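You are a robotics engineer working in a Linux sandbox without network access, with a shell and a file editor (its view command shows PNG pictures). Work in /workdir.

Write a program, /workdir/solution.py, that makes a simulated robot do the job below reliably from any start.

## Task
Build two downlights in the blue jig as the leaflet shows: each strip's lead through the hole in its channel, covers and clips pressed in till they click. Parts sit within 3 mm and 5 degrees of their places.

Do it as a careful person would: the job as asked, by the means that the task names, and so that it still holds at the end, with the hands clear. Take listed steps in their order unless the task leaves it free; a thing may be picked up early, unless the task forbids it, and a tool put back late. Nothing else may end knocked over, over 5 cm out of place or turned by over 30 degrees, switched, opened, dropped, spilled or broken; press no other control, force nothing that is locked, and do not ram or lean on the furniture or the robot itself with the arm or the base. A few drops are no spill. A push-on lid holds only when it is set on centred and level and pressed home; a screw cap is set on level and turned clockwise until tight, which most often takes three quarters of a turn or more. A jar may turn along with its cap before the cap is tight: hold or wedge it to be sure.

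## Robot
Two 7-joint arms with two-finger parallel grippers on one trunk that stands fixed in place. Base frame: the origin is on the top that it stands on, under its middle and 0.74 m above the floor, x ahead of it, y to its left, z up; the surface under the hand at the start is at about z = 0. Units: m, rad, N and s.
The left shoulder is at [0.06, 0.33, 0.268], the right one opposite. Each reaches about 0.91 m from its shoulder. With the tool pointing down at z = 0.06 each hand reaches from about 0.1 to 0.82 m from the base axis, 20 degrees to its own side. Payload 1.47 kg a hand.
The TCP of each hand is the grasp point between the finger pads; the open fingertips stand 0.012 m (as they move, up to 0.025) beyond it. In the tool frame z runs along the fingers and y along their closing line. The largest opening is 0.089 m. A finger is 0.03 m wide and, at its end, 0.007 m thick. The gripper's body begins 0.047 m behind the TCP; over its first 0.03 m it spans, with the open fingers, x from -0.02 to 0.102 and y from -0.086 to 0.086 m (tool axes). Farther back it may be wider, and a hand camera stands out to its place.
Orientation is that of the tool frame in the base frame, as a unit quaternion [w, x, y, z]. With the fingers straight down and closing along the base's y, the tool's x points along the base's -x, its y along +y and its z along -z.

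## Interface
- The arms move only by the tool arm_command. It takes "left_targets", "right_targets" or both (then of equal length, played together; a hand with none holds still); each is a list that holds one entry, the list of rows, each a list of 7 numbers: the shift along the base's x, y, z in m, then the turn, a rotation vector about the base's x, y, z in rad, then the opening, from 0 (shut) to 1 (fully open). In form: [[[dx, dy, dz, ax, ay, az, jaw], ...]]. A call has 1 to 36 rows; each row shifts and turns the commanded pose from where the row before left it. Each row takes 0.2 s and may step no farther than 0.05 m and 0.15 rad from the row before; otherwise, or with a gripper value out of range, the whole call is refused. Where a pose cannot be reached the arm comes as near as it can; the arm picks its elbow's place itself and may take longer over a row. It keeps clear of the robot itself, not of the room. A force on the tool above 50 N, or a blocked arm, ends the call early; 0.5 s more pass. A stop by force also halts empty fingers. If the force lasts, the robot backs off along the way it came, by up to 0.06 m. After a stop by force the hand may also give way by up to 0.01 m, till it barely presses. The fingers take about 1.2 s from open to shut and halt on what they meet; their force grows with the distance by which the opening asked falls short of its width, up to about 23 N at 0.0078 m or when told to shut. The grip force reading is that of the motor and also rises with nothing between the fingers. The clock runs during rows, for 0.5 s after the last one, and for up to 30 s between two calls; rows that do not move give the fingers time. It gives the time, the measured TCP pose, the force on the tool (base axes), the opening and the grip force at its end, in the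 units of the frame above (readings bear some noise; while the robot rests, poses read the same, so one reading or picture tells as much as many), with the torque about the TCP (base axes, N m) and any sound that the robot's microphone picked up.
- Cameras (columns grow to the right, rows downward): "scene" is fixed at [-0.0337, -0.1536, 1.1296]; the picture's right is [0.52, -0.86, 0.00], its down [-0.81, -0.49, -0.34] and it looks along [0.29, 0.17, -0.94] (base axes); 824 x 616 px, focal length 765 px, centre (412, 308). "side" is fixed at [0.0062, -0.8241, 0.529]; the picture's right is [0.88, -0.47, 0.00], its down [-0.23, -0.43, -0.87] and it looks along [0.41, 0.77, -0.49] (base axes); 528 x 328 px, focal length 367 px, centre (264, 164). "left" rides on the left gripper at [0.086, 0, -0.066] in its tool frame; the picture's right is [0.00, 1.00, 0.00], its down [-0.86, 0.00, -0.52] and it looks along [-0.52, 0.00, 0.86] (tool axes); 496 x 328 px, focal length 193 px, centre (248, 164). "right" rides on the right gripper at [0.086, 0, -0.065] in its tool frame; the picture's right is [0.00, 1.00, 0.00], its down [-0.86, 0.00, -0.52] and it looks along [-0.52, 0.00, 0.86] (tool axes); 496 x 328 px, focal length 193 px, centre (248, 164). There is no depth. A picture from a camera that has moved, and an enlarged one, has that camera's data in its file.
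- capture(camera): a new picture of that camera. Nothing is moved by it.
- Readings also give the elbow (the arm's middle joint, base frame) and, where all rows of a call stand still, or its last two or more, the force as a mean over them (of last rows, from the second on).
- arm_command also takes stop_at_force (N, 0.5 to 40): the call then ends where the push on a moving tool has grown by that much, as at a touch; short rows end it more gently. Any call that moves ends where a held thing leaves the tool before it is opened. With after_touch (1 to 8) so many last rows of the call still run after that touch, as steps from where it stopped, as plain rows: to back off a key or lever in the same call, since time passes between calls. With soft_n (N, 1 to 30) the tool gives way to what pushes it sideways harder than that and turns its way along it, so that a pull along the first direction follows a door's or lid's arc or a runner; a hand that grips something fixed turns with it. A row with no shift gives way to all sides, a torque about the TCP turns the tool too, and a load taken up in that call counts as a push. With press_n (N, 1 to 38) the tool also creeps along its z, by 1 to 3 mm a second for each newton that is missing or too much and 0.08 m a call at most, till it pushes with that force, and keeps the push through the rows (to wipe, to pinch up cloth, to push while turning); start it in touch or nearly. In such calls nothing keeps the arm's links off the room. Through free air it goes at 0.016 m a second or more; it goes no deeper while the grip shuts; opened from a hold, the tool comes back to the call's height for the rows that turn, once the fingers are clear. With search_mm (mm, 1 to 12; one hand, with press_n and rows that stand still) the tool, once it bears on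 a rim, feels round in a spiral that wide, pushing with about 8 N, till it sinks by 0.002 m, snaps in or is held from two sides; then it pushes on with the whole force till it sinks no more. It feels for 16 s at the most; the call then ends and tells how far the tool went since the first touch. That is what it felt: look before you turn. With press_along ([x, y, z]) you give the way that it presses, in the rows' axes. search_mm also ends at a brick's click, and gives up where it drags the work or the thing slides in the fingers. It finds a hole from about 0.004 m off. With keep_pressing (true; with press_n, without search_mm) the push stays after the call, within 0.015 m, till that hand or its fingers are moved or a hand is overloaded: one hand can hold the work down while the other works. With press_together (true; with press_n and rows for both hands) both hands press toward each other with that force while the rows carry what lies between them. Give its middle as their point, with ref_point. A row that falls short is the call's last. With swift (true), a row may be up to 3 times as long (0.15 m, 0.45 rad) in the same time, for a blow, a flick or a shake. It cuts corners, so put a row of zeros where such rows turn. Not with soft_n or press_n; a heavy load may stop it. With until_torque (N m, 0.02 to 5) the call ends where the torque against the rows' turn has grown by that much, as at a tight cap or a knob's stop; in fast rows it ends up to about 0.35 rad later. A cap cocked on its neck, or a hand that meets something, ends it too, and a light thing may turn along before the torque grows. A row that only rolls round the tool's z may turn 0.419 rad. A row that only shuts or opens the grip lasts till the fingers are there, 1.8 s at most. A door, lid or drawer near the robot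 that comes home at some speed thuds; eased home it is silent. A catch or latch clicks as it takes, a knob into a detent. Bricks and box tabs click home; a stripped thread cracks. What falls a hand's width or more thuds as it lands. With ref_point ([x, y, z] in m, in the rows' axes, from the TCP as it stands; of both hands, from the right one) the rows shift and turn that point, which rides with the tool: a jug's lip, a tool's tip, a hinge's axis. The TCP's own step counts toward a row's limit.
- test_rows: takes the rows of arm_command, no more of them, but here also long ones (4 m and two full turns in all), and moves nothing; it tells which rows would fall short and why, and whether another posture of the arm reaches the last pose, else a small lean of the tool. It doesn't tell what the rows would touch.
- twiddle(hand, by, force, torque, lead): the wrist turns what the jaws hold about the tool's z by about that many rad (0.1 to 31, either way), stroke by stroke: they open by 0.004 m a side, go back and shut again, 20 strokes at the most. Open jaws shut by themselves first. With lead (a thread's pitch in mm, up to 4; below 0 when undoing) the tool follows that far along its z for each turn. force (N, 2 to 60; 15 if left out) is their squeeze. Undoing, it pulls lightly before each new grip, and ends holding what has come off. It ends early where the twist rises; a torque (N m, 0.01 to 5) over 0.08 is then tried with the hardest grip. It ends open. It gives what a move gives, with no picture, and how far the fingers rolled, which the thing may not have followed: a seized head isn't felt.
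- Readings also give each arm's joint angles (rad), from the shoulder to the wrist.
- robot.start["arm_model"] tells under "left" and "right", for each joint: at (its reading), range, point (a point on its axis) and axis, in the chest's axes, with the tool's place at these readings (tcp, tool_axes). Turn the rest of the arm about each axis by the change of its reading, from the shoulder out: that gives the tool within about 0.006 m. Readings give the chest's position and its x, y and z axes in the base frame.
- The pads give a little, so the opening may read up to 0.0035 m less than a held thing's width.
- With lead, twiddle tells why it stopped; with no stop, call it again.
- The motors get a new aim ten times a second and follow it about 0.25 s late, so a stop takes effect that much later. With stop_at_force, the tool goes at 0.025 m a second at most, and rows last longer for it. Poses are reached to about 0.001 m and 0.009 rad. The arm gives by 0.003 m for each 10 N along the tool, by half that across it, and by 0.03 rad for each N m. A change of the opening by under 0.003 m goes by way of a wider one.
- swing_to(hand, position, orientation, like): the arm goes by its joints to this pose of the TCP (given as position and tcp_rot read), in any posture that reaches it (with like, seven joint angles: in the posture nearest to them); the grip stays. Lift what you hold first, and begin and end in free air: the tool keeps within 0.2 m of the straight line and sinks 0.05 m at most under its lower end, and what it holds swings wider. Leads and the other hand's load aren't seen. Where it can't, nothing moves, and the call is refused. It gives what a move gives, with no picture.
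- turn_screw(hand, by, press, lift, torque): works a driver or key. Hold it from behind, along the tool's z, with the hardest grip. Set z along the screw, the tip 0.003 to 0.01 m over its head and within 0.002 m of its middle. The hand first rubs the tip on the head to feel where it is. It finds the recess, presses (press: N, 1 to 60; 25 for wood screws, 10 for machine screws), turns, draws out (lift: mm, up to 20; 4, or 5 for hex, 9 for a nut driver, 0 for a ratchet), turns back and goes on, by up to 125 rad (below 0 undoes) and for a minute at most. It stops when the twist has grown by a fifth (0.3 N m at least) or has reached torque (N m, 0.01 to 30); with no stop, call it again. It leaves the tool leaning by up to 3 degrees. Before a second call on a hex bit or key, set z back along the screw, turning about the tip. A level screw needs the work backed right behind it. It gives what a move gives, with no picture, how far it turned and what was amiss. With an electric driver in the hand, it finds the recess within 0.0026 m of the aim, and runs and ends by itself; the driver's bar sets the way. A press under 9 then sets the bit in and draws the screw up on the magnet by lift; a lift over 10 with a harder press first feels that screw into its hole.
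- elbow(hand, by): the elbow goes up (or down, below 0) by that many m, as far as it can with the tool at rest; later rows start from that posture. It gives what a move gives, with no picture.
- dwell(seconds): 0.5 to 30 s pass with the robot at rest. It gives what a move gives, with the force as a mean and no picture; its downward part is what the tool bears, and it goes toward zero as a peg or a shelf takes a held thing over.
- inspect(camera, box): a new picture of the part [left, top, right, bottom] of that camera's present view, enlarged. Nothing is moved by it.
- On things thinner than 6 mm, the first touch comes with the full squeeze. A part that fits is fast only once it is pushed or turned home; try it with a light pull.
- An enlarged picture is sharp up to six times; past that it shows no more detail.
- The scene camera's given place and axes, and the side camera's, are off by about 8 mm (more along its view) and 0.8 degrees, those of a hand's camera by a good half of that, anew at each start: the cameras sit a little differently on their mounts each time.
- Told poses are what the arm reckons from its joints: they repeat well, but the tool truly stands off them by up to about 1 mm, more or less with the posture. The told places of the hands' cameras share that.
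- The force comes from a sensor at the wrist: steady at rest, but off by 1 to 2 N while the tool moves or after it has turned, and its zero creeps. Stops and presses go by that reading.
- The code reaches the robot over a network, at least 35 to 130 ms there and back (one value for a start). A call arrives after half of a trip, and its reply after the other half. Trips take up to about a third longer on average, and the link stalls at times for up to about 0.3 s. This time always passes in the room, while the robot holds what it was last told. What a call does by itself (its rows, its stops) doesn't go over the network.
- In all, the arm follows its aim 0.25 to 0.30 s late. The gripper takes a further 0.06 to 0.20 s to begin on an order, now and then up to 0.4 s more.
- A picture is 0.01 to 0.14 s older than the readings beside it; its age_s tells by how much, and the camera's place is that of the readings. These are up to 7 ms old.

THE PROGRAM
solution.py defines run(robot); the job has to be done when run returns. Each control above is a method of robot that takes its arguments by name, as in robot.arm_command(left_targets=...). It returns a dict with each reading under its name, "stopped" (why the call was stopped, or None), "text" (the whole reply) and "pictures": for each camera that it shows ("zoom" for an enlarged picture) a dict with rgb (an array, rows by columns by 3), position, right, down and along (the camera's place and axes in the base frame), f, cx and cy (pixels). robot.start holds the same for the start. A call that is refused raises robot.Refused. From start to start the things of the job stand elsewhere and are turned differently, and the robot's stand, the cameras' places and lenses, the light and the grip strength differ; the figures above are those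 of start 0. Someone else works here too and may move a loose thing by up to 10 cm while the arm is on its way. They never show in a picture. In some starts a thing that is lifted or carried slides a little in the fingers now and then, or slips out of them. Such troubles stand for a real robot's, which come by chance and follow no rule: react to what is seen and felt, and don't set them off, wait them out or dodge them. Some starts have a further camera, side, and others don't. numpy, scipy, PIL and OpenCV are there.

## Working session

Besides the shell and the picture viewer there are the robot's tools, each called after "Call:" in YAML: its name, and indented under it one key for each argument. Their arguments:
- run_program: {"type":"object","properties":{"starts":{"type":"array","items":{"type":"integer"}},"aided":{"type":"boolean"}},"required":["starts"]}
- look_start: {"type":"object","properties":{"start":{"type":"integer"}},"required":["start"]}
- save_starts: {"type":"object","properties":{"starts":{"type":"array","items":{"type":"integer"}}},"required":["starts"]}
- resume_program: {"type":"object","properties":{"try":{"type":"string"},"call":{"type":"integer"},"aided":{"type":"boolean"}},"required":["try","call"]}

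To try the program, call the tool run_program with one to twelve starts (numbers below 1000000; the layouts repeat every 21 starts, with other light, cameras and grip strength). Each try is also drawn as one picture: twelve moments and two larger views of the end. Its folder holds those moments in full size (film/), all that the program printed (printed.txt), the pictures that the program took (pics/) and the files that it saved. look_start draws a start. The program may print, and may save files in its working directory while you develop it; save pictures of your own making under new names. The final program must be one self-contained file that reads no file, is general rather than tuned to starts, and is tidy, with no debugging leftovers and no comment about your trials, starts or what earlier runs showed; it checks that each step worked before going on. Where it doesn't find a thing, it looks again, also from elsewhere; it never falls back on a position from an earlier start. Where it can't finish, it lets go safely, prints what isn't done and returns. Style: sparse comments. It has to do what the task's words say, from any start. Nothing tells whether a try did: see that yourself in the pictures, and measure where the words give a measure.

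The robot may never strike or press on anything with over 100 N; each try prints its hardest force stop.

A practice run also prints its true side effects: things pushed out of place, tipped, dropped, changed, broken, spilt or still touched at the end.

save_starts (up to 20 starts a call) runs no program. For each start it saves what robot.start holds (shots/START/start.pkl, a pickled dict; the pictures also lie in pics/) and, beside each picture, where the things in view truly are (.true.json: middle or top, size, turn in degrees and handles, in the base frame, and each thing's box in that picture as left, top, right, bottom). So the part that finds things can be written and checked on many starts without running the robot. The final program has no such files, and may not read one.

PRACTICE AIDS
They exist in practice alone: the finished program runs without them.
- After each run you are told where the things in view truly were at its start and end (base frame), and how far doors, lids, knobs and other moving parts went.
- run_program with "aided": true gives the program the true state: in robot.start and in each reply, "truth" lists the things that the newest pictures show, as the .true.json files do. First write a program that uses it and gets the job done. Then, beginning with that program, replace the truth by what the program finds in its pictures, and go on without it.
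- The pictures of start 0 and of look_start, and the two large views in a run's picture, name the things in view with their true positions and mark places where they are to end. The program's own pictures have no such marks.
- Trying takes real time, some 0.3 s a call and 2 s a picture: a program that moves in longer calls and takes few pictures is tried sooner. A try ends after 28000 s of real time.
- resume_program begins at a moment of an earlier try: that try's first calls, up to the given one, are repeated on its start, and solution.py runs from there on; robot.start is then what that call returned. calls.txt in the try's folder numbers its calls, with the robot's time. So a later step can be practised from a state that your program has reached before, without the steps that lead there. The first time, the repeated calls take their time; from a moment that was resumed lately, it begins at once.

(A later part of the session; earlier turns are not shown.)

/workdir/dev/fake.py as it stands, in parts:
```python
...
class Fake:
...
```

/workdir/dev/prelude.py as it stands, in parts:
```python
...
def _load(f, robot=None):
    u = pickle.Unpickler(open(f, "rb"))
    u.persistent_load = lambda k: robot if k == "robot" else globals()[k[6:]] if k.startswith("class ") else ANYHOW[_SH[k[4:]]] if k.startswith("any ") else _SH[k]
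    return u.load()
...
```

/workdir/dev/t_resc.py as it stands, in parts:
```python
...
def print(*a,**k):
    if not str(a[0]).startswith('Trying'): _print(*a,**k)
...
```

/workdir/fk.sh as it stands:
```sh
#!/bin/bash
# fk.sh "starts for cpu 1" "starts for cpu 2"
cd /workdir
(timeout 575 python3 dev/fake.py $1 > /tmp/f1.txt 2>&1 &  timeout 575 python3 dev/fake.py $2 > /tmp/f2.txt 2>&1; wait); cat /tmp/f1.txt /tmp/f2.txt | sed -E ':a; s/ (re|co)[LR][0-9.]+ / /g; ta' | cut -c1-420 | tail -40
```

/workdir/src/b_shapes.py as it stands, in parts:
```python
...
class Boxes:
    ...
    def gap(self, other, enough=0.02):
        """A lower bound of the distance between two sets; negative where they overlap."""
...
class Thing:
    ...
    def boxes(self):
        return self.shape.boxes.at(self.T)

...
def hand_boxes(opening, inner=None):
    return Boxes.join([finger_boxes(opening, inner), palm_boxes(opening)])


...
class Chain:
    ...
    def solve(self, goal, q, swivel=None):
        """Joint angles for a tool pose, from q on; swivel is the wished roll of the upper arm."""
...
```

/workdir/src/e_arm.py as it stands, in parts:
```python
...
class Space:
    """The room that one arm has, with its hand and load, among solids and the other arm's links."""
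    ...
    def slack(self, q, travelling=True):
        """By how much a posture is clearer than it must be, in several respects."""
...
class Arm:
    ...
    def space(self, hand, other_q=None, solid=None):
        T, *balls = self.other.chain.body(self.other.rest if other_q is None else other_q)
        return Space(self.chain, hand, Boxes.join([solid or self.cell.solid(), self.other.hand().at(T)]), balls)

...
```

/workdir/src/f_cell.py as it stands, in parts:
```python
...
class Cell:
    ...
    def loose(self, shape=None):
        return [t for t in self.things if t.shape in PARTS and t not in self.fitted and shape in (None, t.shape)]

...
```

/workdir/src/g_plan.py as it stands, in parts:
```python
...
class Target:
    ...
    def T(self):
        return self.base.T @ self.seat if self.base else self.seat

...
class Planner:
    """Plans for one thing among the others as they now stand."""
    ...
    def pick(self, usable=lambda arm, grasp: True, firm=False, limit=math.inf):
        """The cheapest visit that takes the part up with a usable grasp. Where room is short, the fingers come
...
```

```bash
cd /workdir && cat src/h_hands.py src/i_job.py
```

```text
# ---------------------------------------------------------------- taking, passing, setting down and pressing

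# In mm: how far above its seat a part is still clear, and how far short of it it may stop.
CLEAR_ABOVE = {"housing": 18, "strip": 46, "reflector": 28, "cover": 12, "clip": 16}
STOP_SHORT = {"housing": 3, "strip": 3.5, "reflector": 9, "cover": 3, "clip": 4}
NUDGES = ((0, 0), (-1.5, 0), (1.5, 0), (0, 1.5), (0, -1.5), (-3, 0), (3, 0), (-4.5, 0), (4.5, 0))
SNAPPING = (COVER, CLIP)
UNMOVED = spread(0.1, 0.1)
SLID = spread((10, 0.1, 10), (0.1, 15, 0.1))
COCKED = spread((1, 0.5, 1), (10, 3, 10))
SLIDES = [pose(), pose(EZ * 0.004), *(pose(EX * s * 0.007) for s in SIDES),
          *(turn(EY, s * angle * DEG) for s in SIDES for angle in (12, 25))]
COCKINGS = [turn(EX, roll * DEG) @ turn(EZ, yaw * DEG) for roll in (0, 14, -14) for yaw in (0, 6, -6)]
LEVEL = spread((20, 20, 0.05), (0.05, 0.05, 20))
UPRIGHT = spread(20, (0.05, 0.05, 20))
TOUCH, BUMP = 3.5, 8


def locate_load(holder, picture, slack):
    """Fits a held part, which is taken to lie as it was gripped unless a slid or cocked pose fits clearly better."""
    def fit(change, doubt, reach):
        pads = pose(EZ * (fingertip(holder.width) - 0.005))
        guess = holder.pose @ pads @ change @ inv(pads) @ holder.load.T
        return fit_pose(holder.load.shape, guess, [picture], doubt, reach, slack=slack, axes=holder.pose[:3, :3])

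    def merit(fit):
        shift, angle = apart(fit.T, holder.pose @ holder.load.T)
        return fit.belief - 0.01 * shift / MM - 0.004 * angle / DEG

    best, sunk = fit(pose(), UNMOVED, 0.001), pose(holder.pose[2, :3] * [-0.004, 0, -0.004])
    for changes, doubt, enough in (([sunk, *SLIDES], SLID, 0.9), (COCKINGS, COCKED, 0.6)):
        if best.belief < enough:
            moved = max((fit(change, doubt, 0.006) for change in changes), key=merit)
            if moved.belief > max(best.belief + 0.12, min(best.belief + 0.35, 0.75)):
                best = moved
    return best


def check_load(arm):
    load = arm.load
    picture = arm.close_up(load.boxes.at(arm.pose).corners())
    fit = locate_load(arm, picture, 0.3 * MM)
    DEBUG("load", Thing(load.shape, arm.pose @ load.T), fit, picture, arm.pose)
    load.T = inv(arm.pose) @ fit.T


def sight(thing, arm, pictures):
    """Measures a thing that an arm is about to grip."""
    if arm.other.load:
        fit = locate_load(arm.other, pictures[-1], 0.7 * MM)
    else:
        others = arm.cell.others(thing).grown(-MM)
        fit = max((fit_pose(look, thing.T, pictures, STANDING, reach / len(pictures), others, 0.25 * MM)
                   for look in {thing.shape, thing.look} for reach in (0.003, 0.007)), key=lambda fit: fit.belief)
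    DEBUG("take", thing, fit, pictures[-1])
    plain = thing.look is thing.shape is not CLIP and tilt_of(thing.T) < 10 * DEG
    if fit.belief > (0.72 if plain else 0.52) * thing.belief:
        thing.T = fit.T
    elif (plain or len(pictures) == 1) and not arm.other.load:
        raise Setback(f"the {thing.shape.name} is not where it was seen")


def take(thing, visit):
    """Grips a thing, after looking at it from the hover and again from close above."""
    arm, grasp, cell = visit.arm, visit.grasp, visit.arm.cell
    tool = inv(thing.T) @ visit.goal
    tips = finger_boxes(grasp.width).at(visit.goal).corners()
    depth = (thing.boxes.corners() @ visit.back).max() - (tips @ visit.back).min()

    def fail(why):
        arm.grip(visit.opening)
        raise Setback(f"the fingers {why} the {thing.shape.name}")

    cell.tried.append((arm, thing.T @ grasp.tool))
    arm.swing(visit.q, visit.hover)
    arm.grip(visit.opening)
    pictures = []
    for distance, step, still, force in ((min(depth + 0.012, 0.04), 0.005, 2, BUMP), (0, 0.003, 0, TOUCH)):
        pictures.append(arm.close_up(thing.boxes.corners()))
        sight(thing, arm, pictures)
        visit.goal = thing.T @ tool
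        visit.goal = raised(visit.goal, max(MM - finger_boxes(grasp.width).at(visit.goal).lowest(), 0))
        if (hand_boxes(visit.opening, grasp.width).at(visit.goal).gap(cell.solid(thing)) < -MM
                or apart(visit.goal, visit.hover)[1] > 15 * DEG):
            cell.to_check = []
            fail("have no room at")
        arm.glide(visit.before(distance), step, still, stop_at_force=force)
        if apart(arm.pose, visit.before(distance))[0] > 0.003:
            fail("did not get to")
    arm.grip(0)
    askew = abs(arm.opening - grasp.width) > 0.0035
    on_another = finger_boxes(max(arm.opening - 0.008, 0)).at(arm.pose).gap(cell.others(thing)) < -MM
    if arm.opening < 0.0007 or (askew and (grasp.firm or on_another or arm.opening > visit.opening - 0.002)):
        fail("did not shut on")
    arm.load, arm.grasp = Thing(thing.shape, visit.held.copy()), grasp
    arm.width = round(arm.opening, 3) if askew else grasp.width
    arm.load.T[[0, 2], 3] += (inv(arm.pose) @ thing.T - inv(tool))[[0, 2], 3]


def let_go(arm, opening):
    arm.load = None
    arm.grip(opening)


def pick_up(thing, visit):
    arm, cell = visit.arm, visit.arm.cell
    DEBUG("plan", thing, visit)
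    cell.to_check, cell.clicked = [thing.position], False
    arm.other.park()
    take(thing, visit)
    if arm.glide(visit.before(0.02), 0.005, 0, stop_at_force=BUMP + 2):
        arm.glide(visit.goal, 0.003, 0, stop_at_force=TOUCH)
        let_go(arm, visit.opening)
        raise Setback(f"the {thing.shape.name} is caught")
    cell.things.remove(thing)
    cell.to_check = []
    arm.glide(visit.hover)
    check_load(arm)


def hand_over(giver, thing, targets):
    """Passes the held thing to the other arm, for setting it on one of the targets."""
    visits = Planner(giver.cell, thing).meeting(giver, giver.load.T, giver.width, targets, 0.002)
    if not visits:
        raise Setback(f"no way to pass the {thing.shape.name} to the other hand")
    give, receive = visits
    giver.swing(give.q, give.hover)
    giver.glide(give.goal)
    thing.T = giver.pose @ giver.load.T
    receive.goal = thing.T @ receive.grasp.tool
    take(thing, receive)
    let_go(giver, give.opening)
    giver.glide(give.hover, 0.01, 0)
    giver.park()
    check_load(receive.arm)


def aim_at(visit, shape):
    """Measures the load and what is to take it, and returns how far above the goal the load is still clear."""
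    arm, target, base = visit.arm, visit.target, visit.target.base
    check_load(arm)
    if base:
        picture = arm.close_up(base.boxes.corners())
        others = Boxes.join([arm.cell.others(base), arm.load.boxes.at(arm.pose)]).grown(1.5 * MM)
        fit = fit_pose(base.shape, base.T, [picture], UPRIGHT if shape is CLIP else LEVEL, 0.004, others, 0.15 * MM)
        DEBUG("base", base, fit, picture)
        if fit.support > 0.6:
            base.T = fit.T
    visit.goal = target.release(arm.load, arm.width)
    if apart(visit.goal, visit.hover)[1] > 20 * DEG:
        raise Setback(f"the {shape.name} has turned in the fingers")
    return max(CLEAR_ABOVE[shape.name] * MM - (visit.goal @ arm.load.T - target.T)[2, 3], 0.005)


def lower(visit, shape):
    """Lowers the load till it is home, and tells whether it is. A clip is home only once it has clicked."""
    arm, cell = visit.arm, visit.arm.cell
    snaps = visit.target.base and shape in SNAPPING
    dropping = (visit.goal @ arm.load.T - visit.target.T)[2, 3] > 0.004
    beyond = 0.005 if snaps else 0 if dropping else 0.001
    arm.glide(visit.before(-beyond), 0.001 if snaps else 0.002, 0, stop_at_force=TOUCH)
    short = (arm.pose - visit.goal)[2, 3] / MM
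    DEBUG("touch", (arm.pose - visit.goal)[:3, 3] / MM, cell.clicked)
    if snaps and not cell.clicked and abs(short) < STOP_SHORT[shape.name]:
        arm.glide(raised(arm.pose, -0.008), 0.001, 0, stop_at_force=BUMP)
    return cell.clicked or not visit.target.base or (short < STOP_SHORT[shape.name] and not (snaps and shape is CLIP))


def set_down(arm, thing, targets):
    """Sets the held thing on one of the targets, feeling round for it if need be, and sees where it has come."""
    cell, shape = arm.cell, thing.shape
    planner = Planner(cell, thing)
    visit = planner.put(arm, arm.load.T, arm.width, targets) or planner.suits(arm, arm.grasp, *targets)
    if not visit:
        raise Setback(f"no way to set the {shape.name} down")
    target = visit.target
    cell.tried.append((None, target.T))
    arm.swing(visit.q, visit.hover)
    cell.to_check.append(target.T[:3, 3])
    clear = aim_at(visit, shape)
    for x, y in NUDGES:
        if arm.glide(visit.before(clear), 0.005, stop_at_force=BUMP):
            break
        clear = aim_at(visit, shape)
        visit.goal = pose(cell.jig.T[:3, :3] @ [x, y, 0] * MM) @ visit.goal
        arm.glide(visit.before(clear), 0.005, 0, stop_at_force=BUMP)
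        if lower(visit, shape):
            let_go(arm, visit.opening)
            break
    if arm.load:
        raise Setback(f"the {shape.name} did not go home")
    thing.T, thing.look = target.T, shape
    cell.things.append(thing)
    arm.glide(visit.before(0.02), 0.005, 0, stop_at_force=BUMP)
    arm.glide(visit.hover)
    picture, others = arm.close_up(thing.boxes.corners()), cell.others(thing).grown(-0.5 * MM)
    if target.base:
        fit = fit_pose(SUNK_REFLECTOR if shape is REFLECTOR else shape, thing.T, [picture], LEVEL, 0.003, others, 0.4 * MM)
    else:
        fit = settle(shape, thing.T, [picture], others, 0.006, 0.3 * MM)
    DEBUG("placed", thing, fit, picture, target.T)
    if not cell.clicked:
        enough = 0.72 if not target.base else 0.86 if shape is REFLECTOR else 0.6
        if fit.belief < enough or shape.boxes.at(fit.T).lowest() < -0.004:
            raise Setback(f"the {shape.name} is not seen where it was set down")
        thing.T, thing.belief = fit.T, fit.belief
    cell.to_check.pop()


def lay_down(arm):
    """Empties a hand over the clear bench; it may have caught its load again in an unknown way."""
    known = arm.load is not None
    if not known:
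        arm.load, arm.width = Thing(Shape("part", Boxes.of((-60, 60, -25, 25, 10, 65))), pose()), arm.opening
    thing = Thing(arm.load.shape, arm.pose @ arm.load.T)
    planner = Planner(arm.cell, thing)
    visit = ((known and planner.put(arm, arm.load.T, arm.width, planner.parking(rack=False)))
             or planner.put(arm, arm.load.T, arm.width, planner.anywhere(arm.load.T, arm.width)))
    try:
        if visit:
            arm.other.park()
            arm.swing(visit.q, visit.hover)
    finally:
        above = arm.pose
        arm.load = None
        fall = hand_boxes(arm.opening).at(above).lowest() - 0.003
        arm.glide(visit.goal if visit and known and arm.hover is not None else raised(above, -fall), 0.004, 0,
                  stop_at_force=TOUCH)
        arm.cell.to_check.append(arm.pose[:3, 3])
        arm.grip(arm.opening + 0.014)
        arm.glide(above)


def press(cell, thing):
    """Presses a seated cover or clip with the shut fingertips till it clicks."""
    visit = Planner(cell, thing).press()
    if not visit:
        raise Setback(f"no way to press the {thing.shape.name}")
    arm = visit.arm
    arm.other.park()
    arm.swing(visit.q, visit.hover)
    arm.grip(0)
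    for along, force in ((0, 8), (30, 12), (-30, 12), (0, 25)) if thing.shape is COVER else ((0, 6), (0, 12)):
        goal = pose(thing.T[:3, 0] * along * MM) @ visit.goal
        if cell.clicked or arm.glide(raised(goal, 0.008), 0.005, 0, stop_at_force=BUMP):
            break
        arm.glide(raised(goal, -0.025), 0.001, 0, stop_at_force=force)
        DEBUG("pressed", (arm.pose - goal)[:3, 3] / MM, cell.clicked)
        arm.glide(raised(goal, 0.008), still=0)
    arm.glide(visit.hover)


# ---------------------------------------------------------------- the job

DETOUR = 2.5


def sits_on(thing, seat):
    offset = (inv(seat.T) @ thing.T)[:3, 3]
    angle = min(apart(thing.T @ twin, seat.T)[1] for twin in TWINS)
    return norm(offset[:2]) < 0.0032 and -0.005 < offset[2] < 0.003 and angle < (15 if thing.shape is CLIP else 6) * DEG


class Fitter:
    """Does the steps of the leaflet in their order."""

    def __init__(self, cell):
        self.cell = cell
        self.open_seats, self.pressed, self.to_lift = {}, [], []

    def seats(self, shape):
        bases = [self.cell.jig] if shape is HOUSING else self.cell.housings()
        return [Target(base, twin @ seat_of(shape)) for base in bases for twin in TWINS]

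    def carry(self, thing, targets, firm=False, limit=math.inf):
        """Brings a thing to one of the targets with one hand; tells whether there was a way."""
        visit = Planner(self.cell, thing).move(targets, firm, limit)
        if visit:
            pick_up(thing, visit)
            set_down(visit.arm, thing, targets)
        return bool(visit)

    def pass_on(self, thing, targets):
        """Brings a thing to one of the targets from hand to hand; tells whether there was a way."""
        planner = Planner(self.cell, thing)
        visit = planner.pick(lambda arm, grasp: planner.meeting(arm, inv(grasp.tool), grasp.width, targets),
                             limit=3 if thing.shape is CLIP else 9)
        if visit:
            pick_up(thing, visit)
            hand_over(visit.arm, thing, targets)
            set_down(visit.arm.other, thing, targets)
        return bool(visit)

    def set_aside(self, thing, spots=()):
        """Moves a thing to where it rests the right way up with room round it, or else just into the clear."""
        planner = Planner(self.cell, thing)
        visit = planner.pick()
        if visit:
            spots = spots or planner.parking()
            if not (self.carry(thing, spots, limit=visit.cost + DETOUR) or self.pass_on(thing, spots)):
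                pick_up(thing, visit)
                lay_down(visit.arm)
        return bool(visit)

    def forward(self, thing, ease):
        """Brings a thing to an open seat, or to where it can be gripped for that; ease is its cheapest pick's cost."""
        seats = self.open_seats[thing.shape]
        if self.carry(thing, seats, True, ease + DETOUR):
            return True
        on_its_side = thing.shape is STRIP and tilt_of(thing.T) > 40 * DEG
        spots = [] if on_its_side else Planner(self.cell, thing).parking(seats)
        return (not spots and self.pass_on(thing, seats)) or self.set_aside(thing, spots)

    def in_the_way(self, shape, seats):
        """Loose things that lie over the seats, or that the housings would shut in; the highest first."""
        room = Boxes.join(shape.boxes.at(seat.T) for seat in seats)
        for thing in sorted(self.cell.loose(), key=lambda thing: -thing.position[2]):
            gap = thing.boxes.gap(room.swept(EZ * 0.05), 0.07)
            if gap < 0.006 or (shape is HOUSING and thing.shape is not HOUSING and gap < 0.06
                               and not Planner(self.cell, thing, room.swept(EZ * 0.02)).pick(limit=3)):
                yield thing

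    def secure(self, thing, seat):
        """Counts a thing on its seat as fitted, after pressing it if it has yet to click."""
        cell = self.cell
        if thing.shape in SNAPPING and not cell.clicked:
            cell.to_check = [thing.position]
            self.pressed.append(seat)
            press(cell, thing)
            if not cell.clicked:
                raise Setback(f"the {thing.shape.name} did not click")
            cell.to_check = []
        cell.clicked, thing.seat = False, seat
        cell.fitted.append(thing)
        self.open_seats[thing.shape].remove(seat)

    def advance(self, shape):
        """Does the next thing toward fitting a part of that shape."""
        cell, seats = self.cell, self.open_seats[shape]
        for thing, seat in itertools.product(cell.loose(shape), seats):
            if sits_on(thing, seat) and (cell.clicked or self.pressed.count(seat) < 2):
                return self.secure(thing, seat)
        candidates = cell.loose(shape)
        for thing in self.in_the_way(shape, seats):
            if thing.shape is shape and Planner(cell, thing).pick():
                candidates = [thing]
                break
            if self.set_aside(thing):
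                return None
        ease = {thing: visit.cost for thing in candidates for visit in [Planner(cell, thing).pick()] if visit}
        if any(self.forward(thing, ease[thing]) for thing in sorted(ease, key=ease.get)):
            return None
        near = solids(candidates)
        for thing in sorted(cell.loose(), key=lambda thing: thing.boxes.gap(near, 0.04)):
            if thing not in candidates and thing.boxes.gap(near, 0.04) < 0.03 and self.set_aside(thing):
                return None
        cell.to_check = [thing.position for thing in candidates]
        raise Setback(f"no {shape.name} can be taken")

    def shift(self, housing, targets):
        """Carries a housing together with what is fitted in it. One that does not arrive is given up."""
        cell = self.cell
        parts = {housing: pose()} | {thing: thing.seat.seat for thing in cell.fitted if thing.seat.base is housing}
        whole = Thing(Shape("housing", solids(parts).at(inv(housing.T)), [(FLANGE, BRIGHT, EZ)]), housing.T, 0.8)
        cell.things = [thing for thing in cell.things if thing not in parts] + [whole]
        try:
            if not self.carry(whole, targets, True):
                raise Setback("no way to shift a housing")
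        finally:
            cell.to_check.append(cell.jig.position)
            if whole in cell.things:
                cell.things = [thing for thing in cell.things if thing is not whole] + list(parts)
                for thing, T in parts.items():
                    thing.T = whole.T @ T
            else:
                cell.fitted = [thing for thing in cell.fitted if thing not in parts]
                for seats in self.open_seats.values():
                    seats[:] = [seat for seat in seats if seat.base is not housing]

    def over_jig(self, thing):
        return (np.abs(apply(inv(self.cell.jig.T), thing.position)[:2]) < (0.11, 0.15)).all()

    def lifted(self):
        return [housing for housing in self.cell.housings() if not self.over_jig(housing)]

    def shut_in(self, shape):
        """Whether no part of that shape is to be had, unless from between or under the housings."""
        def in_channel(thing):
            x, y, z = thing.position
            return z > 0.05 and any(housing.holds([x, y, 0.05], MM) for housing in self.cell.housings())

        return all(self.over_jig(thing) and not in_channel(thing) for thing in self.cell.loose(shape))

    def rescue(self, shape):
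        """Does the next thing toward freeing a part that is shut in; the housings wait on the rack meanwhile."""
        cell = self.cell
        nests = [nest for nest in self.seats(HOUSING) if all(apart(nest.T, h.T)[0] > 0.03 for h in cell.housings())]
        for thing in self.in_the_way(HOUSING, nests):
            if (not self.to_lift or Planner(cell, thing).pick(limit=7)) and self.set_aside(thing):
                return
        if self.to_lift and self.shut_in(shape):
            housing = self.to_lift.pop()
            spots = [Target(rack, flat(0, y * 0.06, 0.0557, side * 20 * DEG))
                     for rack in cell.things if rack.shape is RACK for y in SIDES for side in SIDES]
            self.shift(housing, [spot for spot in spots if HOUSING.boxes.at(raised(spot.T, -0.016)).swept(EZ * 0.1)
                                 .gap(cell.others(spot.base)) > 0.005])
        else:
            self.to_lift = []
            for housing in self.lifted()[:1]:
                self.shift(housing, nests)

    def free_hands(self):
        """Draws both hands back and lays down what they hold."""
        arms = sorted(self.cell.arms, key=lambda arm: arm.load is not None)
        for arm in arms:
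            if arm.hover is not None and apart(arm.pose, arm.hover)[0] > 0.005:
                arm.glide(arm.hover, 0.005, stop_at_force=2 * BUMP)
        for arm in arms:
            if arm.jaw == 0:
                arm.call(self.cell.robot.dwell, seconds=1)
                if arm.opening > 0.0007:
                    lay_down(arm)

    def take_stock(self, shape):
        """Looks at the places where something may have changed, and everywhere if a part is missing then."""
        cell, seen = self.cell, []
        while cell.to_check:
            point = cell.to_check.pop()
            if all(norm((point - other)[:2]) > 0.08 for other in seen):
                seen.append(point)
                cell.look_round(point)
        if (cell.missing() or cell.unsure()) and (seen or not cell.loose(shape)):
            cell.look_everywhere()

    def fit_all(self, shape):
        cell, seats, setbacks = self.cell, self.open_seats.setdefault(shape, self.seats(shape)), []
        for _ in range(36):
            if not seats:
                break
            DEBUG("checkpoint", self)
            try:
                self.free_hands()
                self.take_stock(shape)
                (self.rescue if self.to_lift or self.lifted() else self.advance)(shape)
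            except (Setback, cell.robot.Refused) as setback:
                print(f"Trying again: {setback}.")
                DEBUG("SETBACK", setback)
                setbacks.append(len(seats))
                if shape is not HOUSING and setbacks.count(len(seats)) in (3, 7, 12):
                    self.to_lift = sorted(filter(self.over_jig, cell.housings()), key=lambda housing: -sum(
                        norm(thing.position - housing.position) for thing in cell.loose(shape)))
        return not seats

    def build(self):
        self.cell.explore()
        DEBUG("explored", self.cell)
        for shape in PARTS:
            if not self.fit_all(shape):
                raise Setback(f"a {shape.name} could not be fitted")

    def leave(self):
        """Lets go of everything and takes the hands clear."""
        for step in 2 * [self.free_hands, *(arm.park for arm in self.cell.arms)]:
            with contextlib.suppress(Setback, self.cell.robot.Refused):
                step()

    def undone(self):
        counts = {shape: count - sum(t.shape is shape for t in self.cell.fitted) for shape, count in PARTS.items()}
        return [f"{count} x {shape.name}" for shape, count in counts.items() if count]


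def run(robot):
    fitter = Fitter(Cell(robot))
    try:
        fitter.build()
    except (Setback, robot.Refused) as trouble:
        print(f"Stopped: {trouble}.")
    finally:
        fitter.leave()
        print(f"Not fitted: {', '.join(fitter.undone())}." if fitter.undone() else "Both downlights are built.")
```

```bash
cd /workdir && cat dev/lib.py | head -70; cat dev/gaps.py | head -60; ls runs/020_start96/d | wc -l; grep -n -i "leaflet" src/d_find.py
```

```text
import glob,pickle,sys,time
sys.path.insert(0,'/workdir')
for _f in sorted(glob.glob('/workdir/src/*.py')): exec(compile(open(_f).read(),_f,'exec'))
from mont import mont
from truth import truth
np.set_printoptions(precision=4,suppress=True,linewidth=170,legacy="1.25")
def START(i): return pickle.load(open(f'/workdir/shots/{i}/start.pkl','rb'))
def DATA(s): return pickle.load(open(f'/workdir/runs/005_start{s}/data.pkl','rb'))
S5=[21,23,25,26,27,28,30,32,33,36,37,38]
def screen(d): return Boxes.join([palm_boxes(.089),finger_boxes(.089)]).at(d['tool'])
def stitched(s):
    CAL=pickle.load(open('/workdir/dev/cal5.pkl','rb'))[s]; D=[d for d in DATA(s) if d['tag']=='survey']; out=[]
    for i in range(0,len(D),4):
        t=[d['shot'] for d in D[i:i+4]]
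        sh=dict(t[0],rgb=np.vstack([np.hstack([t[0]['rgb'],t[1]['rgb']]),np.hstack([t[2]['rgb'],t[3]['rgb']])]))
        p=Picture(sh,CAL[D[i]['hand']],screen(D[i])); p.d=D[i]; out.append(p)
    return out,CAL['jigleft']
def DEBUG(*a): pass
def draw(p,things,box=False):
    im=np.clip(p.rgb,0,255).astype('u1')[...,::-1].copy()
    for t in things:
        if box or not t.shape.outlines:
            for c in t.boxes.corners().reshape(-1,8,3):
                if (p.local(c)[:,2]>0.01).all():
                    u=(p.project(c)*16).astype(int)
                    for i in range(8):
                        for k in (1,2,4):
                            if not i&k: cv2.line(im,tuple(u[i].tolist()),tuple(u[i|k].tolist()),(0,255,255),1,cv2.LINE_AA,4)
        else:
            for u in p.project(outline_points(t.shape,t.T,p,p.screen)[0]): cv2.circle(im,(int(u[0]*16),int(u[1]*16)),10,(255,0,255),-1,cv2.LINE_AA,4)
    return im
def centre(t): c=t.shape.corners; return apply(t.T,(c.min(0)+c.max(0))/2)
def alltruth(s):
    T={}
    for d in DATA(s):
        for t in d['truth'] or []: T[(t['name'],tuple(np.round(t['centre'],2)))]=t
    return list(T.values())
def crop(p,pts,things=(),w=480,border=15,box=False):
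    q=p.around(np.array(pts),border); lo=(p.middle-q.middle).round().astype(int); k=w/max(q.size)
    q.rgb=cv2.resize(p.rgb[lo[1]:lo[1]+q.size[1],lo[0]:lo[0]+q.size[0]],None,fx=k,fy=k,interpolation=cv2.INTER_CUBIC); q.f=p.f*k; q.middle=(q.middle+.5)*k-.5; q.size=np.array(q.rgb.shape[1::-1])
    return draw(q,things,box)
_p=open('/workdir/dev/prelude.py').read(); exec(_p[_p.index('_SH ='):_p.index('_CELL = ')])
def LD(run,n,robot=None): return _load(f'/workdir/runs/{run}/d/{n}.pkl',robot)
def shown(run,n,w=480,border=25,guess=False):
    d=LD(run,n); t=Thing(d['shape'],d['guess' if guess else 'T']); im=crop(d['picture'],t.boxes.corners(),[t],w,border)
    cv2.putText(im,f"{run[-8:]} #{n} {d['tag']}",(3,14),0,.5,(0,255,255),1); return im
def sheet(ims,out,cols=3):
    H=max(i.shape[0] for i in ims); W_=max(i.shape[1] for i in ims); rows=-(-len(ims)//cols); S=np.zeros((rows*H,cols*W_,3),'u1')
    for k,i in enumerate(ims): S[k//cols*H:k//cols*H+i.shape[0],k%cols*W_:k%cols*W_+i.shape[1]]=i
    cv2.imwrite(out,S)
def warp(p,point,span=.06,n=600):
    """picture re-centred and re-scaled about a world point (same camera axes)"""
    q=copy.copy(p); z=p.local(point)[2]; q.f=n*z/span; k=q.f/p.f; u=p.project(point)
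    q.rgb=cv2.warpAffine(p.rgb,np.array([[k,0,n/2-k*u[0]],[0,k,n/2-k*u[1]]]),(n,n),flags=cv2.INTER_CUBIC); q.middle=k*(p.middle-u)+n/2; q.size=np.array([n,n]); return q

def surveys():
    import os
    for s in S5: yield f'005_start{s}',stitched(s)[0],*pickle.load(open('/workdir/dev/worlds.pkl','rb'))[s][:2]
    for f in sorted(glob.glob('/workdir/runs/*/d/1.pkl')):
        run=f.split('/')[-3]
        try: d=LD(run,1)
        except Exception: continue
        if len(d.get('pictures',()))>=8: yield run,d['pictures'],d['low'],d['high']
def _set(s,d):
    if 'T' in d: d['correction']=inv(d['told'])@d.pop('T')
    d.setdefault('details',[]); s.__dict__.update(d)
Picture.__setstate__=_set
class Logged: pass
def _sett(s,d): d.setdefault('look',d['shape']); s.__dict__.update(d)
Thing.__setstate__=_sett
"""gaps.py RUNGLOB: model gaps at every 'did not get to' """
exec(open('/workdir/dev/lib.py').read())
import re
ims=[]
for r in sorted(glob.glob(f'/workdir/runs/{sys.argv[1]}*')):
    run=r.split('/')[-1]; L=open(r+'/log.txt').read().splitlines()
    for i,l in enumerate(L):
        if 'SETBACK the fingers did not get' in l and (len(sys.argv)<3 or sys.argv[2] in l):
            n=next(int(m[1]) for k in L[i::-1] for m in [re.search(r'take #(\d+)',k)] if m); d=LD(run,n)
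            m=re.search(r'arm_c (\w) .*\} \[(.*?)\] F.* w (\S+)(.*)',L[i-1]); ck=min(int(f.split('ck')[-1][:-4]) for f in glob.glob(r+'/d/ck*.pkl'))
            arm=CK(run,ck).cell.arms[m[1]=='r']; T=d['picture'].told@inv(arm.mount); T[:3,3]=np.array(m[2].split(),float)*MM
            H=hand_boxes(float(m[3])*MM).at(T); out=[]
            for t in d['things']+[Thing(d['shape'],d['T'])]:
                g=[round(H.only([k]).gap(t.boxes,.012)/MM,1) for k in range(len(H.half))]
                if min(g)<8: out.append(f"{t.shape.name}:{min(g)}@{np.argmin(g)}")
            print(run,l.split(']')[0],d['shape'].name,'#%d'%n,'STOP' in m[4],'z',T[:3,2].round(2),*out); ims.append(draw(d['picture'],[Thing(d['shape'],d['T'])]))
if ims: sheet(ims[:6],'/workdir/v/s.png')
248
75:    """The leaflet, rack, clip holder and cartons, by the colour of the places where no picture shows mat."""
99:            found.append(Thing(LEAFLET, flat(*middle, 0, angle % math.pi - 90 * DEG) @ pose(-EX * width / 2)))
```

```bash
cd /workdir && (time ./fk.sh "21 23 25 26 27 28" "30 32 33 36 37 38") 2>&1 | tail -40 | cut -c1-200
```

```text
0 104 s 92 stR0.0>aside stL5.1>aside clR1.6>aside clL2.0w20>aside hoL0.1 hoL0.5 stL0.0 stR0.0 stL0.2 stL3.1w15>aside stL0.0 coR3.8w37>aside clR0.4 clL1.1w20>aside clR0.5 clR1.8w20 clL1.4 clL6.3w35>asi
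2 46 s 75 stL0.0>aside clR7.2w35>aside clR1.7w20>aside clL1.7w20>aside hoL0.0 hoR0.1 stL0.0 stL0.0 stL0.1 stL0.1 clR0.3 clR0.5 clL1.1w20>aside clR0.4 clR1.8w20 clL0.7
4 66 s 65 stR0.0>aside clL1.8w20>aside clR2.1w20>aside hoL0.0 hoL0.1 stL0.0 stL0.0 stL0.1 stL0.8 clL0.3 clL1.9 clL1.2w20>aside clL0.4 clR5.2w35>aside clR1.8w20 clL1.2
5 43 s 76 stL0.1>aside clL5.3w35>aside hoL0.1 hoL0.6 stL0.0 stL0.0 stL0.0 stL4.0w7 stR2.0 clL0.4 clR1.1w20>aside clR0.3 clL1.3w20>aside clL0.4 clR2.1w20 clL0.3
6 68 s 74 stR0.0>aside clR2.9w20>aside hoL0.1 hoL0.8 stL0.0 stR0.0 stL0.0 stL2.6 clL0.5 clR1.2w20>aside clR0.4 clL2.7w20>aside clR0.4 clR3.2w9>aside clL1.7w20 clR0.9
7 55 s 69 coR0.1>aside clL2.3>aside stL4.1w7 LAYDOWN hoL0.1 hoL0.1 stL0.0 stL0.0 stL0.1 stL2.2w2 stR0.9 clR0.4 clL1.1w20>aside clR0.4 clR1.2w20>aside clR0.4 clL2.2w20 clR1.0
9 118 s 85 stL0.0>aside clL1.8w20>aside hoL0.1 hoL0.5 stL0.0 stL0.1 stL0.9 stL3.7w2 stR0.9 clR0.4 clL1.1w20>aside clL0.4 clL1.6>aside clR1.8w20 clL1.4 clL2.0w20>aside clR1.8w20 clL0.2
11 83 s 77 stL0.2>aside stL3.5w2 stR1.0>aside hoL0.2 hoL0.9 stL0.0 stL0.0 stL0.1 stL0.3 clL1.2w20>aside clL0.4 clL1.3>aside clL0.4 clL1.6w20>aside clL0.5 clR2.1w20>aside clR1.8w20 clL1.0
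12 79 s 71 stR0.1>aside stR0.1>aside clR3.2w35>aside hoL0.5 hoL0.6 stL0.0 stR0.0 stR0.1 stL0.1 reR5.5w31>aside clR0.4 clR1.0w20>aside clR0.6 clL1.2w20>aside clR0.3 clL7.5w35>aside clL1.9w20 clR1.4
15 80 s 75 stR0.1>aside stL5.8w2 stR0.9>aside clR5.1>aside hoL0.0 hoL0.3 stR0.0 stR0.0 stL0.1 stL0.1 clR0.7>aside clL0.3 clR1.1w20>aside clL0.3 clL1.4 clL2.8w20 clR0.3
16 52 s 79 stL2.3w2 stR2.1>aside clR5.8w35>aside clR1.0w20>aside hoL0.0 hoL0.6 stR0.0 stL0.1 stL1.1 stL1.2 clL0.3 clL0.4 clR1.1w20>aside clL0.5 clR1.9w20 clL1.5
Trying again: no clip can be taken.
17 55 s 60 clR5.3w20>aside clR1.5w20>aside hoR0.1 hoL1.3 stL0.0 stL0.0 stL0.1 stR2.6w2 stL0.6 clL0.4 clR1.2w20>aside clR0.4 clR1.9w20>aside clR0.5 no clip can be taken

real	7m47.263s
user	14m0.418s
sys	0m2.389s
```

```bash
cd /workdir && cat fk.sh; cat dev/fake.py | head -80; sed -n 60,125p src/d_find.py
```

```text
#!/bin/bash
# fk.sh "starts for cpu 1" "starts for cpu 2"
cd /workdir
(timeout 575 python3 dev/fake.py $1 > /tmp/f1.txt 2>&1 &  timeout 575 python3 dev/fake.py $2 > /tmp/f2.txt 2>&1; wait); cat /tmp/f1.txt /tmp/f2.txt | sed -E ':a; s/ (re|co)[LR][0-9.]+ / /g; ta' | cut -c1-420 | tail -40
# kinematic stand-in for planner checks
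exec(open('/workdir/dev/lib.py').read())
class Fake:
    class Refused(Exception): pass
    def __init__(s,i):
        s.start=START(i); s.s=dict(s.start,text='',stopped=None); s.ch={h:Chain(s.start,h) for h in HANDS}; s.swings=0
    def set(s,h,q):
        T=s.ch[h].forward(q)[0]; s.s=dict(s.s,**{h+'_position':T[:3,3],h+'_tcp_rot':to_quaternion(T[:3,:3]),h+'_joint angles':q}); return s.s
    def swing_to(s,hand,position,orientation,like): s.swings+=1; return s.set(hand,np.array(like))
    def dwell(s,seconds): return s.s
    def arm_command(s,**k):
        h='left' if 'left_targets' in k else 'right'; R=np.array(k[h+'_targets'][0]); q=np.array(s.s[h+'_joint angles']); T=s.ch[h].forward(q)[0]; d=R.sum(0)
        q2=s.ch[h].solve(pose(T[:3,3]+d[:3],rot(d[3:6])@T[:3,:3]),q)
        if q2 is None: print('   ROW FAIL',q); q2=q
        s.s[h+'_gripper_width']=R[-1,6]*FULL_OPENING or s.w[h]
        return s.set(h,q2)
class FF:
    def __init__(s,T): s.T=T; s.support=s.belief=1; s.count=99
def fit_pose(shape,guess,*a,**k): return FF(guess)
settle=fit_pose
Cell.look_round=Cell.look_everywhere=lambda *a:OUT.append("LOOK")
Arm.close_up=lambda *a,**k:None
_take=take
def take(thing,visit):
    visit.arm.robot.w[visit.arm.name]=visit.grasp.width
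    OUT.append(f"{thing.shape.name[:2]}{visit.arm.name[0].upper()}{visit.cost:.1f}"+('' if visit.grasp.firm else f'w{visit.grasp.width*1000:.0f}')); _take(thing,visit)
_lower=lower
def lower(visit,shape):
    _lower(visit,shape); b=visit.target.base
    visit.arm.cell.clicked=bool(b and shape in SNAPPING)
    if not b or b.shape is RACK: OUT[-1]+='>aside'
    if not b:
        T=visit.target.T; up=max((T[:3,:3]@u for u in shape.rests[:2 if shape is CLIP else 1]),key=lambda u:u[2]); T=pose(T[:3,3],aligning(up,EZ)@T[:3,:3]); visit.target.seat=raised(T,-shape.boxes.at(T).lowest())
    return True
_lay=lay_down
def lay_down(arm):
    OUT.append('LAYDOWN'); load=arm.load; g=arm.grip
    def grip(o): arm.cell.things.append(Thing(load.shape,arm.pose@load.T)); g(o)
    arm.grip=grip; _lay(arm); del arm.grip; arm.cell.to_check=[]
    if OUT.count('LAYDOWN')>2: raise KeyboardInterrupt
Logged=Fake
def DEBUG(*a):
    if a[0]=='checkpoint': _dump(a[1],f'/tmp/fail{s}.pkl')
    if a[0]=='SETBACK': OUT.append(str(a[1])); raise KeyboardInterrupt
W=pickle.load(open('/workdir/dev/worlds.pkl','rb')); SH={s.name:s for s in (JIG,RACK,HOLDER,LEAFLET,*PARTS)}
def world(s):
    r=Fake(s%21 if s%21<20 else 0); r.w={}; c=Cell(r); c.low,c.high,th=W[s]
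    c.things+=[Thing(SH.get(n) or Shape(n,Boxes(h*[0,0,1],np.eye(3)[None],h)),T) for n,T,h in th if n!='stand']; c.jig=c.things[1]; c.choose_rests(); Cell.explore=lambda c:None
    return c
def built(s):
    c=world(s); f=Fitter(c)
    for shape in PARTS:
        bases=[c.jig] if shape is HOUSING else [t for t in c.fitted if t.shape is HOUSING]
        f.open_seats[shape]=seats=[Target(b,k@seat_of(shape)) for b in bases for k in TWINS]
        if shape is not CLIP:
            for t in c.loose(shape): t.seat=seats.pop(); t.T=t.seat.T; c.fitted.append(t)
    return f
if __name__=='__main__':
  for s in list(map(int,sys.argv[1:])) or W:
    OUT=[]; c=world(s); t0=time.time()
    try: Fitter(c).build()
    except KeyboardInterrupt: pass
    print(s%21,round(time.time()-t0),'s',c.robot.swings,' '.join(OUT),flush=True)
    return [plan.place(end(np.vstack(cells), 0)) for end in (np.min, np.max)] if cells else []


def solids(things):
    return Boxes.join(thing.boxes for thing in things)


def best_views(shape, T, pictures, count=4, *others):
    corners = apply(T, shape.corners)
    pictures = [next((d for d in p.details if d.frames(d.project(corners)).all()), p) for p in pictures]
    worth = [p.shows(corners, *others).mean() ** 2 * p.f / norm(p.eye - T[:3, 3]) ** 2 for p in pictures]
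    return [pictures[i] for i in np.argsort(worth)[::-1][:count] if worth[i] > 0]


def find_furniture(pictures, low, high, former=()):
    """The leaflet, rack, clip holder and cartons, by the colour of the places where no picture shows mat."""
    plan = Plan(low, high, 0.002)
    votes = 0
    for picture in pictures:
        r, g, b = channels(picture.rgb)
        mat = is_mat(r, g, b)
        level = np.median(g[mat]) if mat.any() else 120
        brown = (r > 1.2 * g) & (r < 1.8 * g) & (g > 1.25 * b)
        masks = mat, (np.maximum(r, b) < 0.6 * level) & ~brown, brown, np.minimum(r, b) > 1.1 * level, b > 1.3 * r
        votes = votes + np.array([plan.view(picture, 0, mask.astype(np.uint8)) for mask in masks])
    colour = np.where(votes[0] > 0, 0, votes.argmax(0))
    dark, brown, white = ([plan.rectangle(c) for c in blobs(tidy_mask(colour == i, 5, 17))] for i in (1, 2, 3))
    found = []
    for shape, patches, size in ((RACK, dark, (0.198, 0.124)), (HOLDER, brown, (0.18, 0.046))):
        guesses = [flat(*middle, 0, angle % math.pi - 90 * DEG) @ pose((x * 0.01, y * 0.01, 0))
                   for middle, *sides, angle in patches if norm(np.subtract(sides, size)) < 0.06
                   for x, y in ((0, 0), *itertools.product(SIDES, SIDES))]
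        guesses += [thing.T for thing in former if thing.shape is shape]
        fits = [fit_pose(shape, T, best_views(shape, T, pictures), STANDING, 0.012) for T in guesses]
        for rough in sorted(fits, key=lambda fit: fit.support)[-1:]:
            fit = fit_pose(shape, rough.T, best_views(shape, rough.T, pictures), STANDING)
            found.append(Thing(shape, fit.T, fit.support))
    for middle, length, width, angle in white[:1]:
        if length > 0.35:
            found.append(Thing(LEAFLET, flat(*middle, 0, angle % math.pi - 90 * DEG) @ pose(-EX * width / 2)))
    for patch in blobs(tidy_mask((colour == 2) | (colour == 3), 5, 31)):
        middle, length, width, angle = plan.rectangle(patch)
        u, v, across, down = cv2.boundingRect(patch)
        if (colour[v:v + down, u:u + across] == 2).mean() > 0.15:
            x, y = length / 2 / MM, width / 2 / MM
            found.append(Thing(Shape("carton", Boxes.of((-x, x, -y, y, 0, 85))), flat(*middle, 0, angle)))
    return found


def bright_bars(picture):
    """Oblong bright patches and holes, as they fall on the bench: middle, length, width, direction."""
    white = cv2.GaussianBlur(cv2.min(picture.rgb[..., 0], picture.rgb[..., 2]), (0, 0), 0.6)
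    mat = is_mat(*channels(picture.rgb))
    level = np.median(white[mat]) if mat.any() else 90
    for factor, bridge in ((1.5, 0), (1.75, 0), (1.25, 0), (2.05, 0), (1.15, 9), (1.5, 9)):
        mask = tidy_mask(white > factor * level, bridge)
        for contour in cv2.findContours(mask, cv2.RETR_LIST, cv2.CHAIN_APPROX_SIMPLE)[0]:
            if max(cv2.boundingRect(contour)[2:]) < 50:
                continue
            hull = (picture.ground(cv2.convexHull(contour)[:, 0])[:, :2] / MM).astype(np.float32)
            middle, length, width, angle = Plan((0, 0), (0, 0), MM).rectangle(hull)
            if 0.105 < length < 0.19 and cv2.contourArea(hull) * MM ** 2 > 0.85 * length * (width - 2 * MM):
                yield middle, length, width, angle


def resting(shape, T, others):
```

```bash
cd /workdir && cat > /tmp/t1.py <<'E'
import sys; sys.argv=['x']; __name__='x'
exec(open('/workdir/dev/fake.py').read())
r=Fake(17); r.w={}
f=_load('/tmp/fail38.pkl',r); c=f.cell
for t in c.loose():
    print(t.shape.name,t.position,t.T[2,:3],[ (o.shape.name,round(t.boxes.gap(o.boxes,.1)*1000)) for o in c.things if o is not t and t.boxes.gap(o.boxes,.1)<.08])
    print([a.chain.shoulder for a in c.arms])
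    v=Planner(c,t).pick(); print(v and v.cost)
    old=Space.slack
    def sl(s,q,travelling=True):
        g=old(s,q,travelling); g[3]+=0.05; return g
    Space.slack=sl
    v=Planner(c,t).pick(); print(v and (v.cost,v.arm.name,v.grasp.width,v.goal))
    Space.slack=old
    sp=v.arm.space(hand_boxes(v.opening)); q=v.arm.chain.solve(v.goal,v.q); print(sp.slack(q,False))
E
python3 /tmp/t1.py 2>&1 | tail -20; grep -n "clip" runs/017_start80/log.txt | grep -i plan | cut -c1-220 | head
```

```text
clip [0.0917 0.0034 0.0045] [ 1. -0.  0.] [('stand', 31)]
[array([0.0602, 0.3299, 0.268 ]), array([ 0.06  , -0.3301,  0.268 ])]
None
(6.261885513817812, 'right', 0.02, array([[-0.194 , -0.9106, -0.3649,  0.0977],
       [-0.4275,  0.4133, -0.804 ,  0.0211],
       [ 0.8829,  0.    , -0.4695,  0.0272],
       [ 0.    ,  0.    ,  0.    ,  1.    ]]))
[ 0.0246  0.0366  0.0799 -0.0082  0.2174  0.0104  0.0681]
69:[131 122s] PLAN clip [192.9 -23.8  14.9] yaw 177.7 tilt 119.4 right cost 4.9 width 20 open 39 tooltilt 30 at [26.5  0.  -7.3]
97:[179 211s] PLAN clip [293.8  99.3  14.5] yaw -123.0 tilt 90.0 right cost 1.5 width 20 open 29 tooltilt 0 at [22.1  0.   0. ]
119:[201 251s] PLAN clip [139.5 -39.9   4.5] yaw 9.9 tilt 90.0 right cost 0.4 width 20 open 34 tooltilt 48 at [25.5  0.  11.9]
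140:[222 290s] PLAN clip [140.5 -39.9   4.5] yaw -30.3 tilt 90.0 left cost 0.5 width 20 open 34 tooltilt 48 at [25.5  0.  11.9]
534:[641 897s] PLAN clip [ 500.4 -400.3    4.5] yaw 72.1 tilt 90.0 left cost 0.3 width 20 open 34 tooltilt 48 at [25.5  0.  11.9]
566:[673 952s] PLAN clip [ 460.9 -516.3    4.5] yaw -77.5 tilt 90.0 right cost 1.1 width 20 open 34 tooltilt 0 at [22.1  0.   3. ]
590:[698 997s] PLAN clip [ 460.2 -520.     4.5] yaw 108.5 tilt 90.0 right cost 0.4 width 20 open 34 tooltilt 62 at [22.7  0.  18.6]
616:[723 1040s] PLAN clip [151.5  99.    4.5] yaw 53.6 tilt 90.0 right cost 1.2 width 20 open 34 tooltilt 0 at [22.1  0.   6. ]
637:[744 1083s] PLAN clip [ 380.2 -240.8    4.5] yaw 66.1 tilt 90.0 right cost 0.6 width 20 open 34 tooltilt 62 at [22.7  0.  18.6]
663:[769 1122s] PLAN clip [92.1  2.1  4.5] yaw -89.7 tilt 90.0 right cost 6.6 width 20 open 41 tooltilt 62 at [22.7  0.  22.6]
```

```bash
cd /workdir && sed -n 663,680p runs/017_start80/log.txt | cut -c1-240; sed -n 1,60p dev/prelude.py | cut -c1-260
```

```text
[769 1122s] PLAN clip [92.1  2.1  4.5] yaw -89.7 tilt 90.0 right cost 6.6 width 20 open 41 tooltilt 62 at [22.7  0.  22.6]
[770 1144s]   . swing r  [ 377.3 -246.8  634.8] F [-0.2  0.3 -0.2] w 34.5  q=-0.01,-0.93,-0.05,2.12,0.71,1.04,0.14
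[771 1147s]   . swing r  [350.1  79.5 353.6] F [-0.1 -0.3  0.1] w 34.5  q=0.65,0.13,0.30,1.52,0.02,1.54,-1.13
[772 1150s]   . swing r  [141.6 115.5  81.4] F [0.1 0.2 0. ] w 34.5  q=0.99,1.24,0.70,0.88,-0.27,2.20,-2.68
[774 1152s]   . arm_c r {'rows': '1 [0. 0. 0.] jaw 41.0'} [141.6 115.5  81.5] F [-0.3  0.1  0.1] w 41.2  
[775 1152s] take #178 clip bel 0.96 sup 0.87 n 80 d=[-0.2 -0.   0. ] r=[-0.  -0.   0.1] [91.9  2.   4.5] yaw -92.4 tilt 90.0
[776 1157s]   . arm_c r {'stop_at_force': 8, 'rows': '20 [-32.9 -71.6 -42.4] jaw 41.0'} [109.1  43.9  38.1] F [-0.1  0.  -0.1] w 41.2  q=0.79,1.07,0.74,1.48,-0.25,1.87,-2.62
[777 1157s] take #179 clip bel 0.97 sup 0.90 n 184 d=[ 0.1 -0.2 -0. ] r=[ 0.  -0.  -0.3] [92.   1.9  4.5] yaw -97.1 tilt 90.0
[778 1160s]   . arm_c r {'stop_at_force': 3.5, 'rows': '9 [ -9.4 -20.7 -10.9] jaw 41.0'} [99.7 23.3 27. ] F [-0.1  0.   0. ] w 41.2  
[779 1162s]   . arm_c r {'rows': '1 [0. 0. 0.] jaw 0.0'} [99.8 23.4 27.1] F [0.1 0.  0.3] w 20.7  
[780 1163s]   . arm_c r {'stop_at_force': 10, 'rows': '4 [ 7.1 15.9  9.5] jaw 0.0'} [107.2  39.2  36.5] F [0. 0. 0.] w 20.7  
[781 1165s]   . arm_c r {'rows': '7 [34.2 76.8 44.7] jaw 0.0'} [140.9 116.3  81.4] F [-0.1 -0.3  0. ] w 20.7  q=0.99,1.25,0.71,0.87,-0.27,2.21,-2.66
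[782 1165s] load #180 clip bel 0.95 sup 0.92 n 97 tool d=[ 2.2 -2.8  5.5] r=[ 9.   1.6 -5.3] 
[783 1167s]   . swing r  [141.4  46.4 131. ] F [-0.1  0.  -0.1] w 20.7  q=0.72,0.93,0.80,1.42,-0.20,2.05,-2.63
[784 1169s]   . swing r  [ 448.2 -281.8  193.5] F [ 0.1 -0.4  0.1] w 20.7  q=-0.29,0.38,0.03,1.85,0.60,1.79,-2.58
[785 1170s]   . swing r  [ 378.2 -281.6  142.9] F [0.2 0.  0.6] w 20.7  q=-0.30,0.28,0.02,2.16,0.57,1.63,-2.71
[787 1171s] load #181 clip bel 1.00 sup 0.99 n 92 tool d=[-0.2 -0.1 -0.2] r=[ 0. -0. -0.] 
[788 1176s]   . arm_c r {'stop_at_force': 8, 'rows': '22 [ -0.4   0.  -98.5] jaw 0.0'} [ 378.  -281.5   45.4] F [-0.3 -0.2 -0.3] w 20.7  q=-0.30,0.51,0.03,2.15,0.58,1.44,-2.82

# ================= dev only
import os, pickle, time, traceback, io
np.set_printoptions(precision=1, suppress=True, linewidth=200, legacy="1.25")
_LOG = None
_N = [0, 0, 0.0, 0]
MAX_SETBACKS = 14
_SH = {s.name: s for s in (JIG, RACK, HOLDER, LEAFLET, *PARTS)}
def log(*a):
    print(f"[{_N[0]} {_N[2]:.0f}s]", *a, file=_LOG, flush=True)
def qs(q):
    return "q=" + ",".join(f"{v:.2f}" for v in q)
def ps(T):
    return f"{T[:3,3]/MM} yaw {yaw_of(T)/DEG:.1f} tilt {tilt_of(T)/DEG:.1f}"
def ds(A, B):
    return f"d={(A-B)[:3,3]/MM} r={rotvec(A[:3,:3]@B[:3,:3].T)/DEG}"
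class _P(pickle.Pickler):
    def persistent_id(s, o):
        if isinstance(o, Logged): return "robot"
        if isinstance(o, Shape) and (o in _SH.values() or o in ANYHOW.values()): return o.name if _SH[o.name] is o else "any " + o.name
        if isinstance(o, type) and globals().get(o.__name__) is o: return "class " + o.__name__
def _dump(o, f):
    with open(f, "wb") as h: _P(h).dump(o)
def _load(f, robot=None):
    u = pickle.Unpickler(open(f, "rb"))
    u.persistent_load = lambda k: robot if k == "robot" else globals()[k[6:]] if k.startswith("class ") else ANYHOW[_SH[k[4:]]] if k.startswith("any ") else _SH[k]
    return u.load()
_CELL = [None]
def DEBUG(tag, *a):
    if tag in ("take", "load", "base", "placed", "seen"):
        thing, fit, picture = a[:3]
        _N[1] += 1
        extra = ""
        if tag == "load":
            R = a[3][:3, :3]
            extra = f"tool d={(fit.T-thing.T)[:3,3]@R/MM} r={rotvec(fit.T[:3,:3]@thing.T[:3,:3].T)@R/DEG}"
        log(f"{tag} #{_N[1]} {thing.shape.name} bel {fit.belief:.2f} sup {fit.support:.2f} n {fit.count}", extra or ds(fit.T, thing.T), "" if extra else ps(fit.T))
        _dump(dict(tag=tag, shape=thing.shape, guess=thing.T, T=fit.T, picture=picture, rest=a[3:], things=[t for t in _CELL[0].things if t is not thing]), f"d/{_N[1]}.pkl")
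    elif tag == "plan":
        t, v = a
        log("PLAN", t.shape.name, ps(t.T), v.arm.name, f"cost {v.cost:.1f} width {v.grasp.width/MM:.0f} open {v.opening/MM:.0f} tooltilt {180-tilt_of(v.goal)/DEG:.0f} at {v.grasp.tool[:3,3]/MM}")
    elif tag == "explored":
        c = a[0]
        log("bench", c.low / MM, c.high / MM, [x.correction[:3, 3] / MM for x in c.arms], "missing", [s.name for s in c.missing()])
        for t in c.things: log("   ", t.shape.name, ps(t.T))
    elif tag == "checkpoint":
        _CELL[0] = a[0].cell
        _dump((a[0], a[0].cell.robot.start), f"d/ck{_N[0]}.pkl")
    elif tag == "update":
        _N[1] += 1
        log(f"update #{_N[1]}", len(a[1]), "pictures")
        _dump(dict(things=a[0].things, low=a[0].low, high=a[0].high, pictures=a[1], stale=a[2]), f"d/{_N[1]}.pkl")
    elif tag == "strays":
        for score, t in a[0][:1]: log(f"stray {t.shape.name} score {score:.2f} bel {t.belief:.2f}", ps(t.T))
    elif tag in _SH:
        pass
    else:
        log(tag, *a)
        if tag == "SETBACK":
            _N[3] += 1
```

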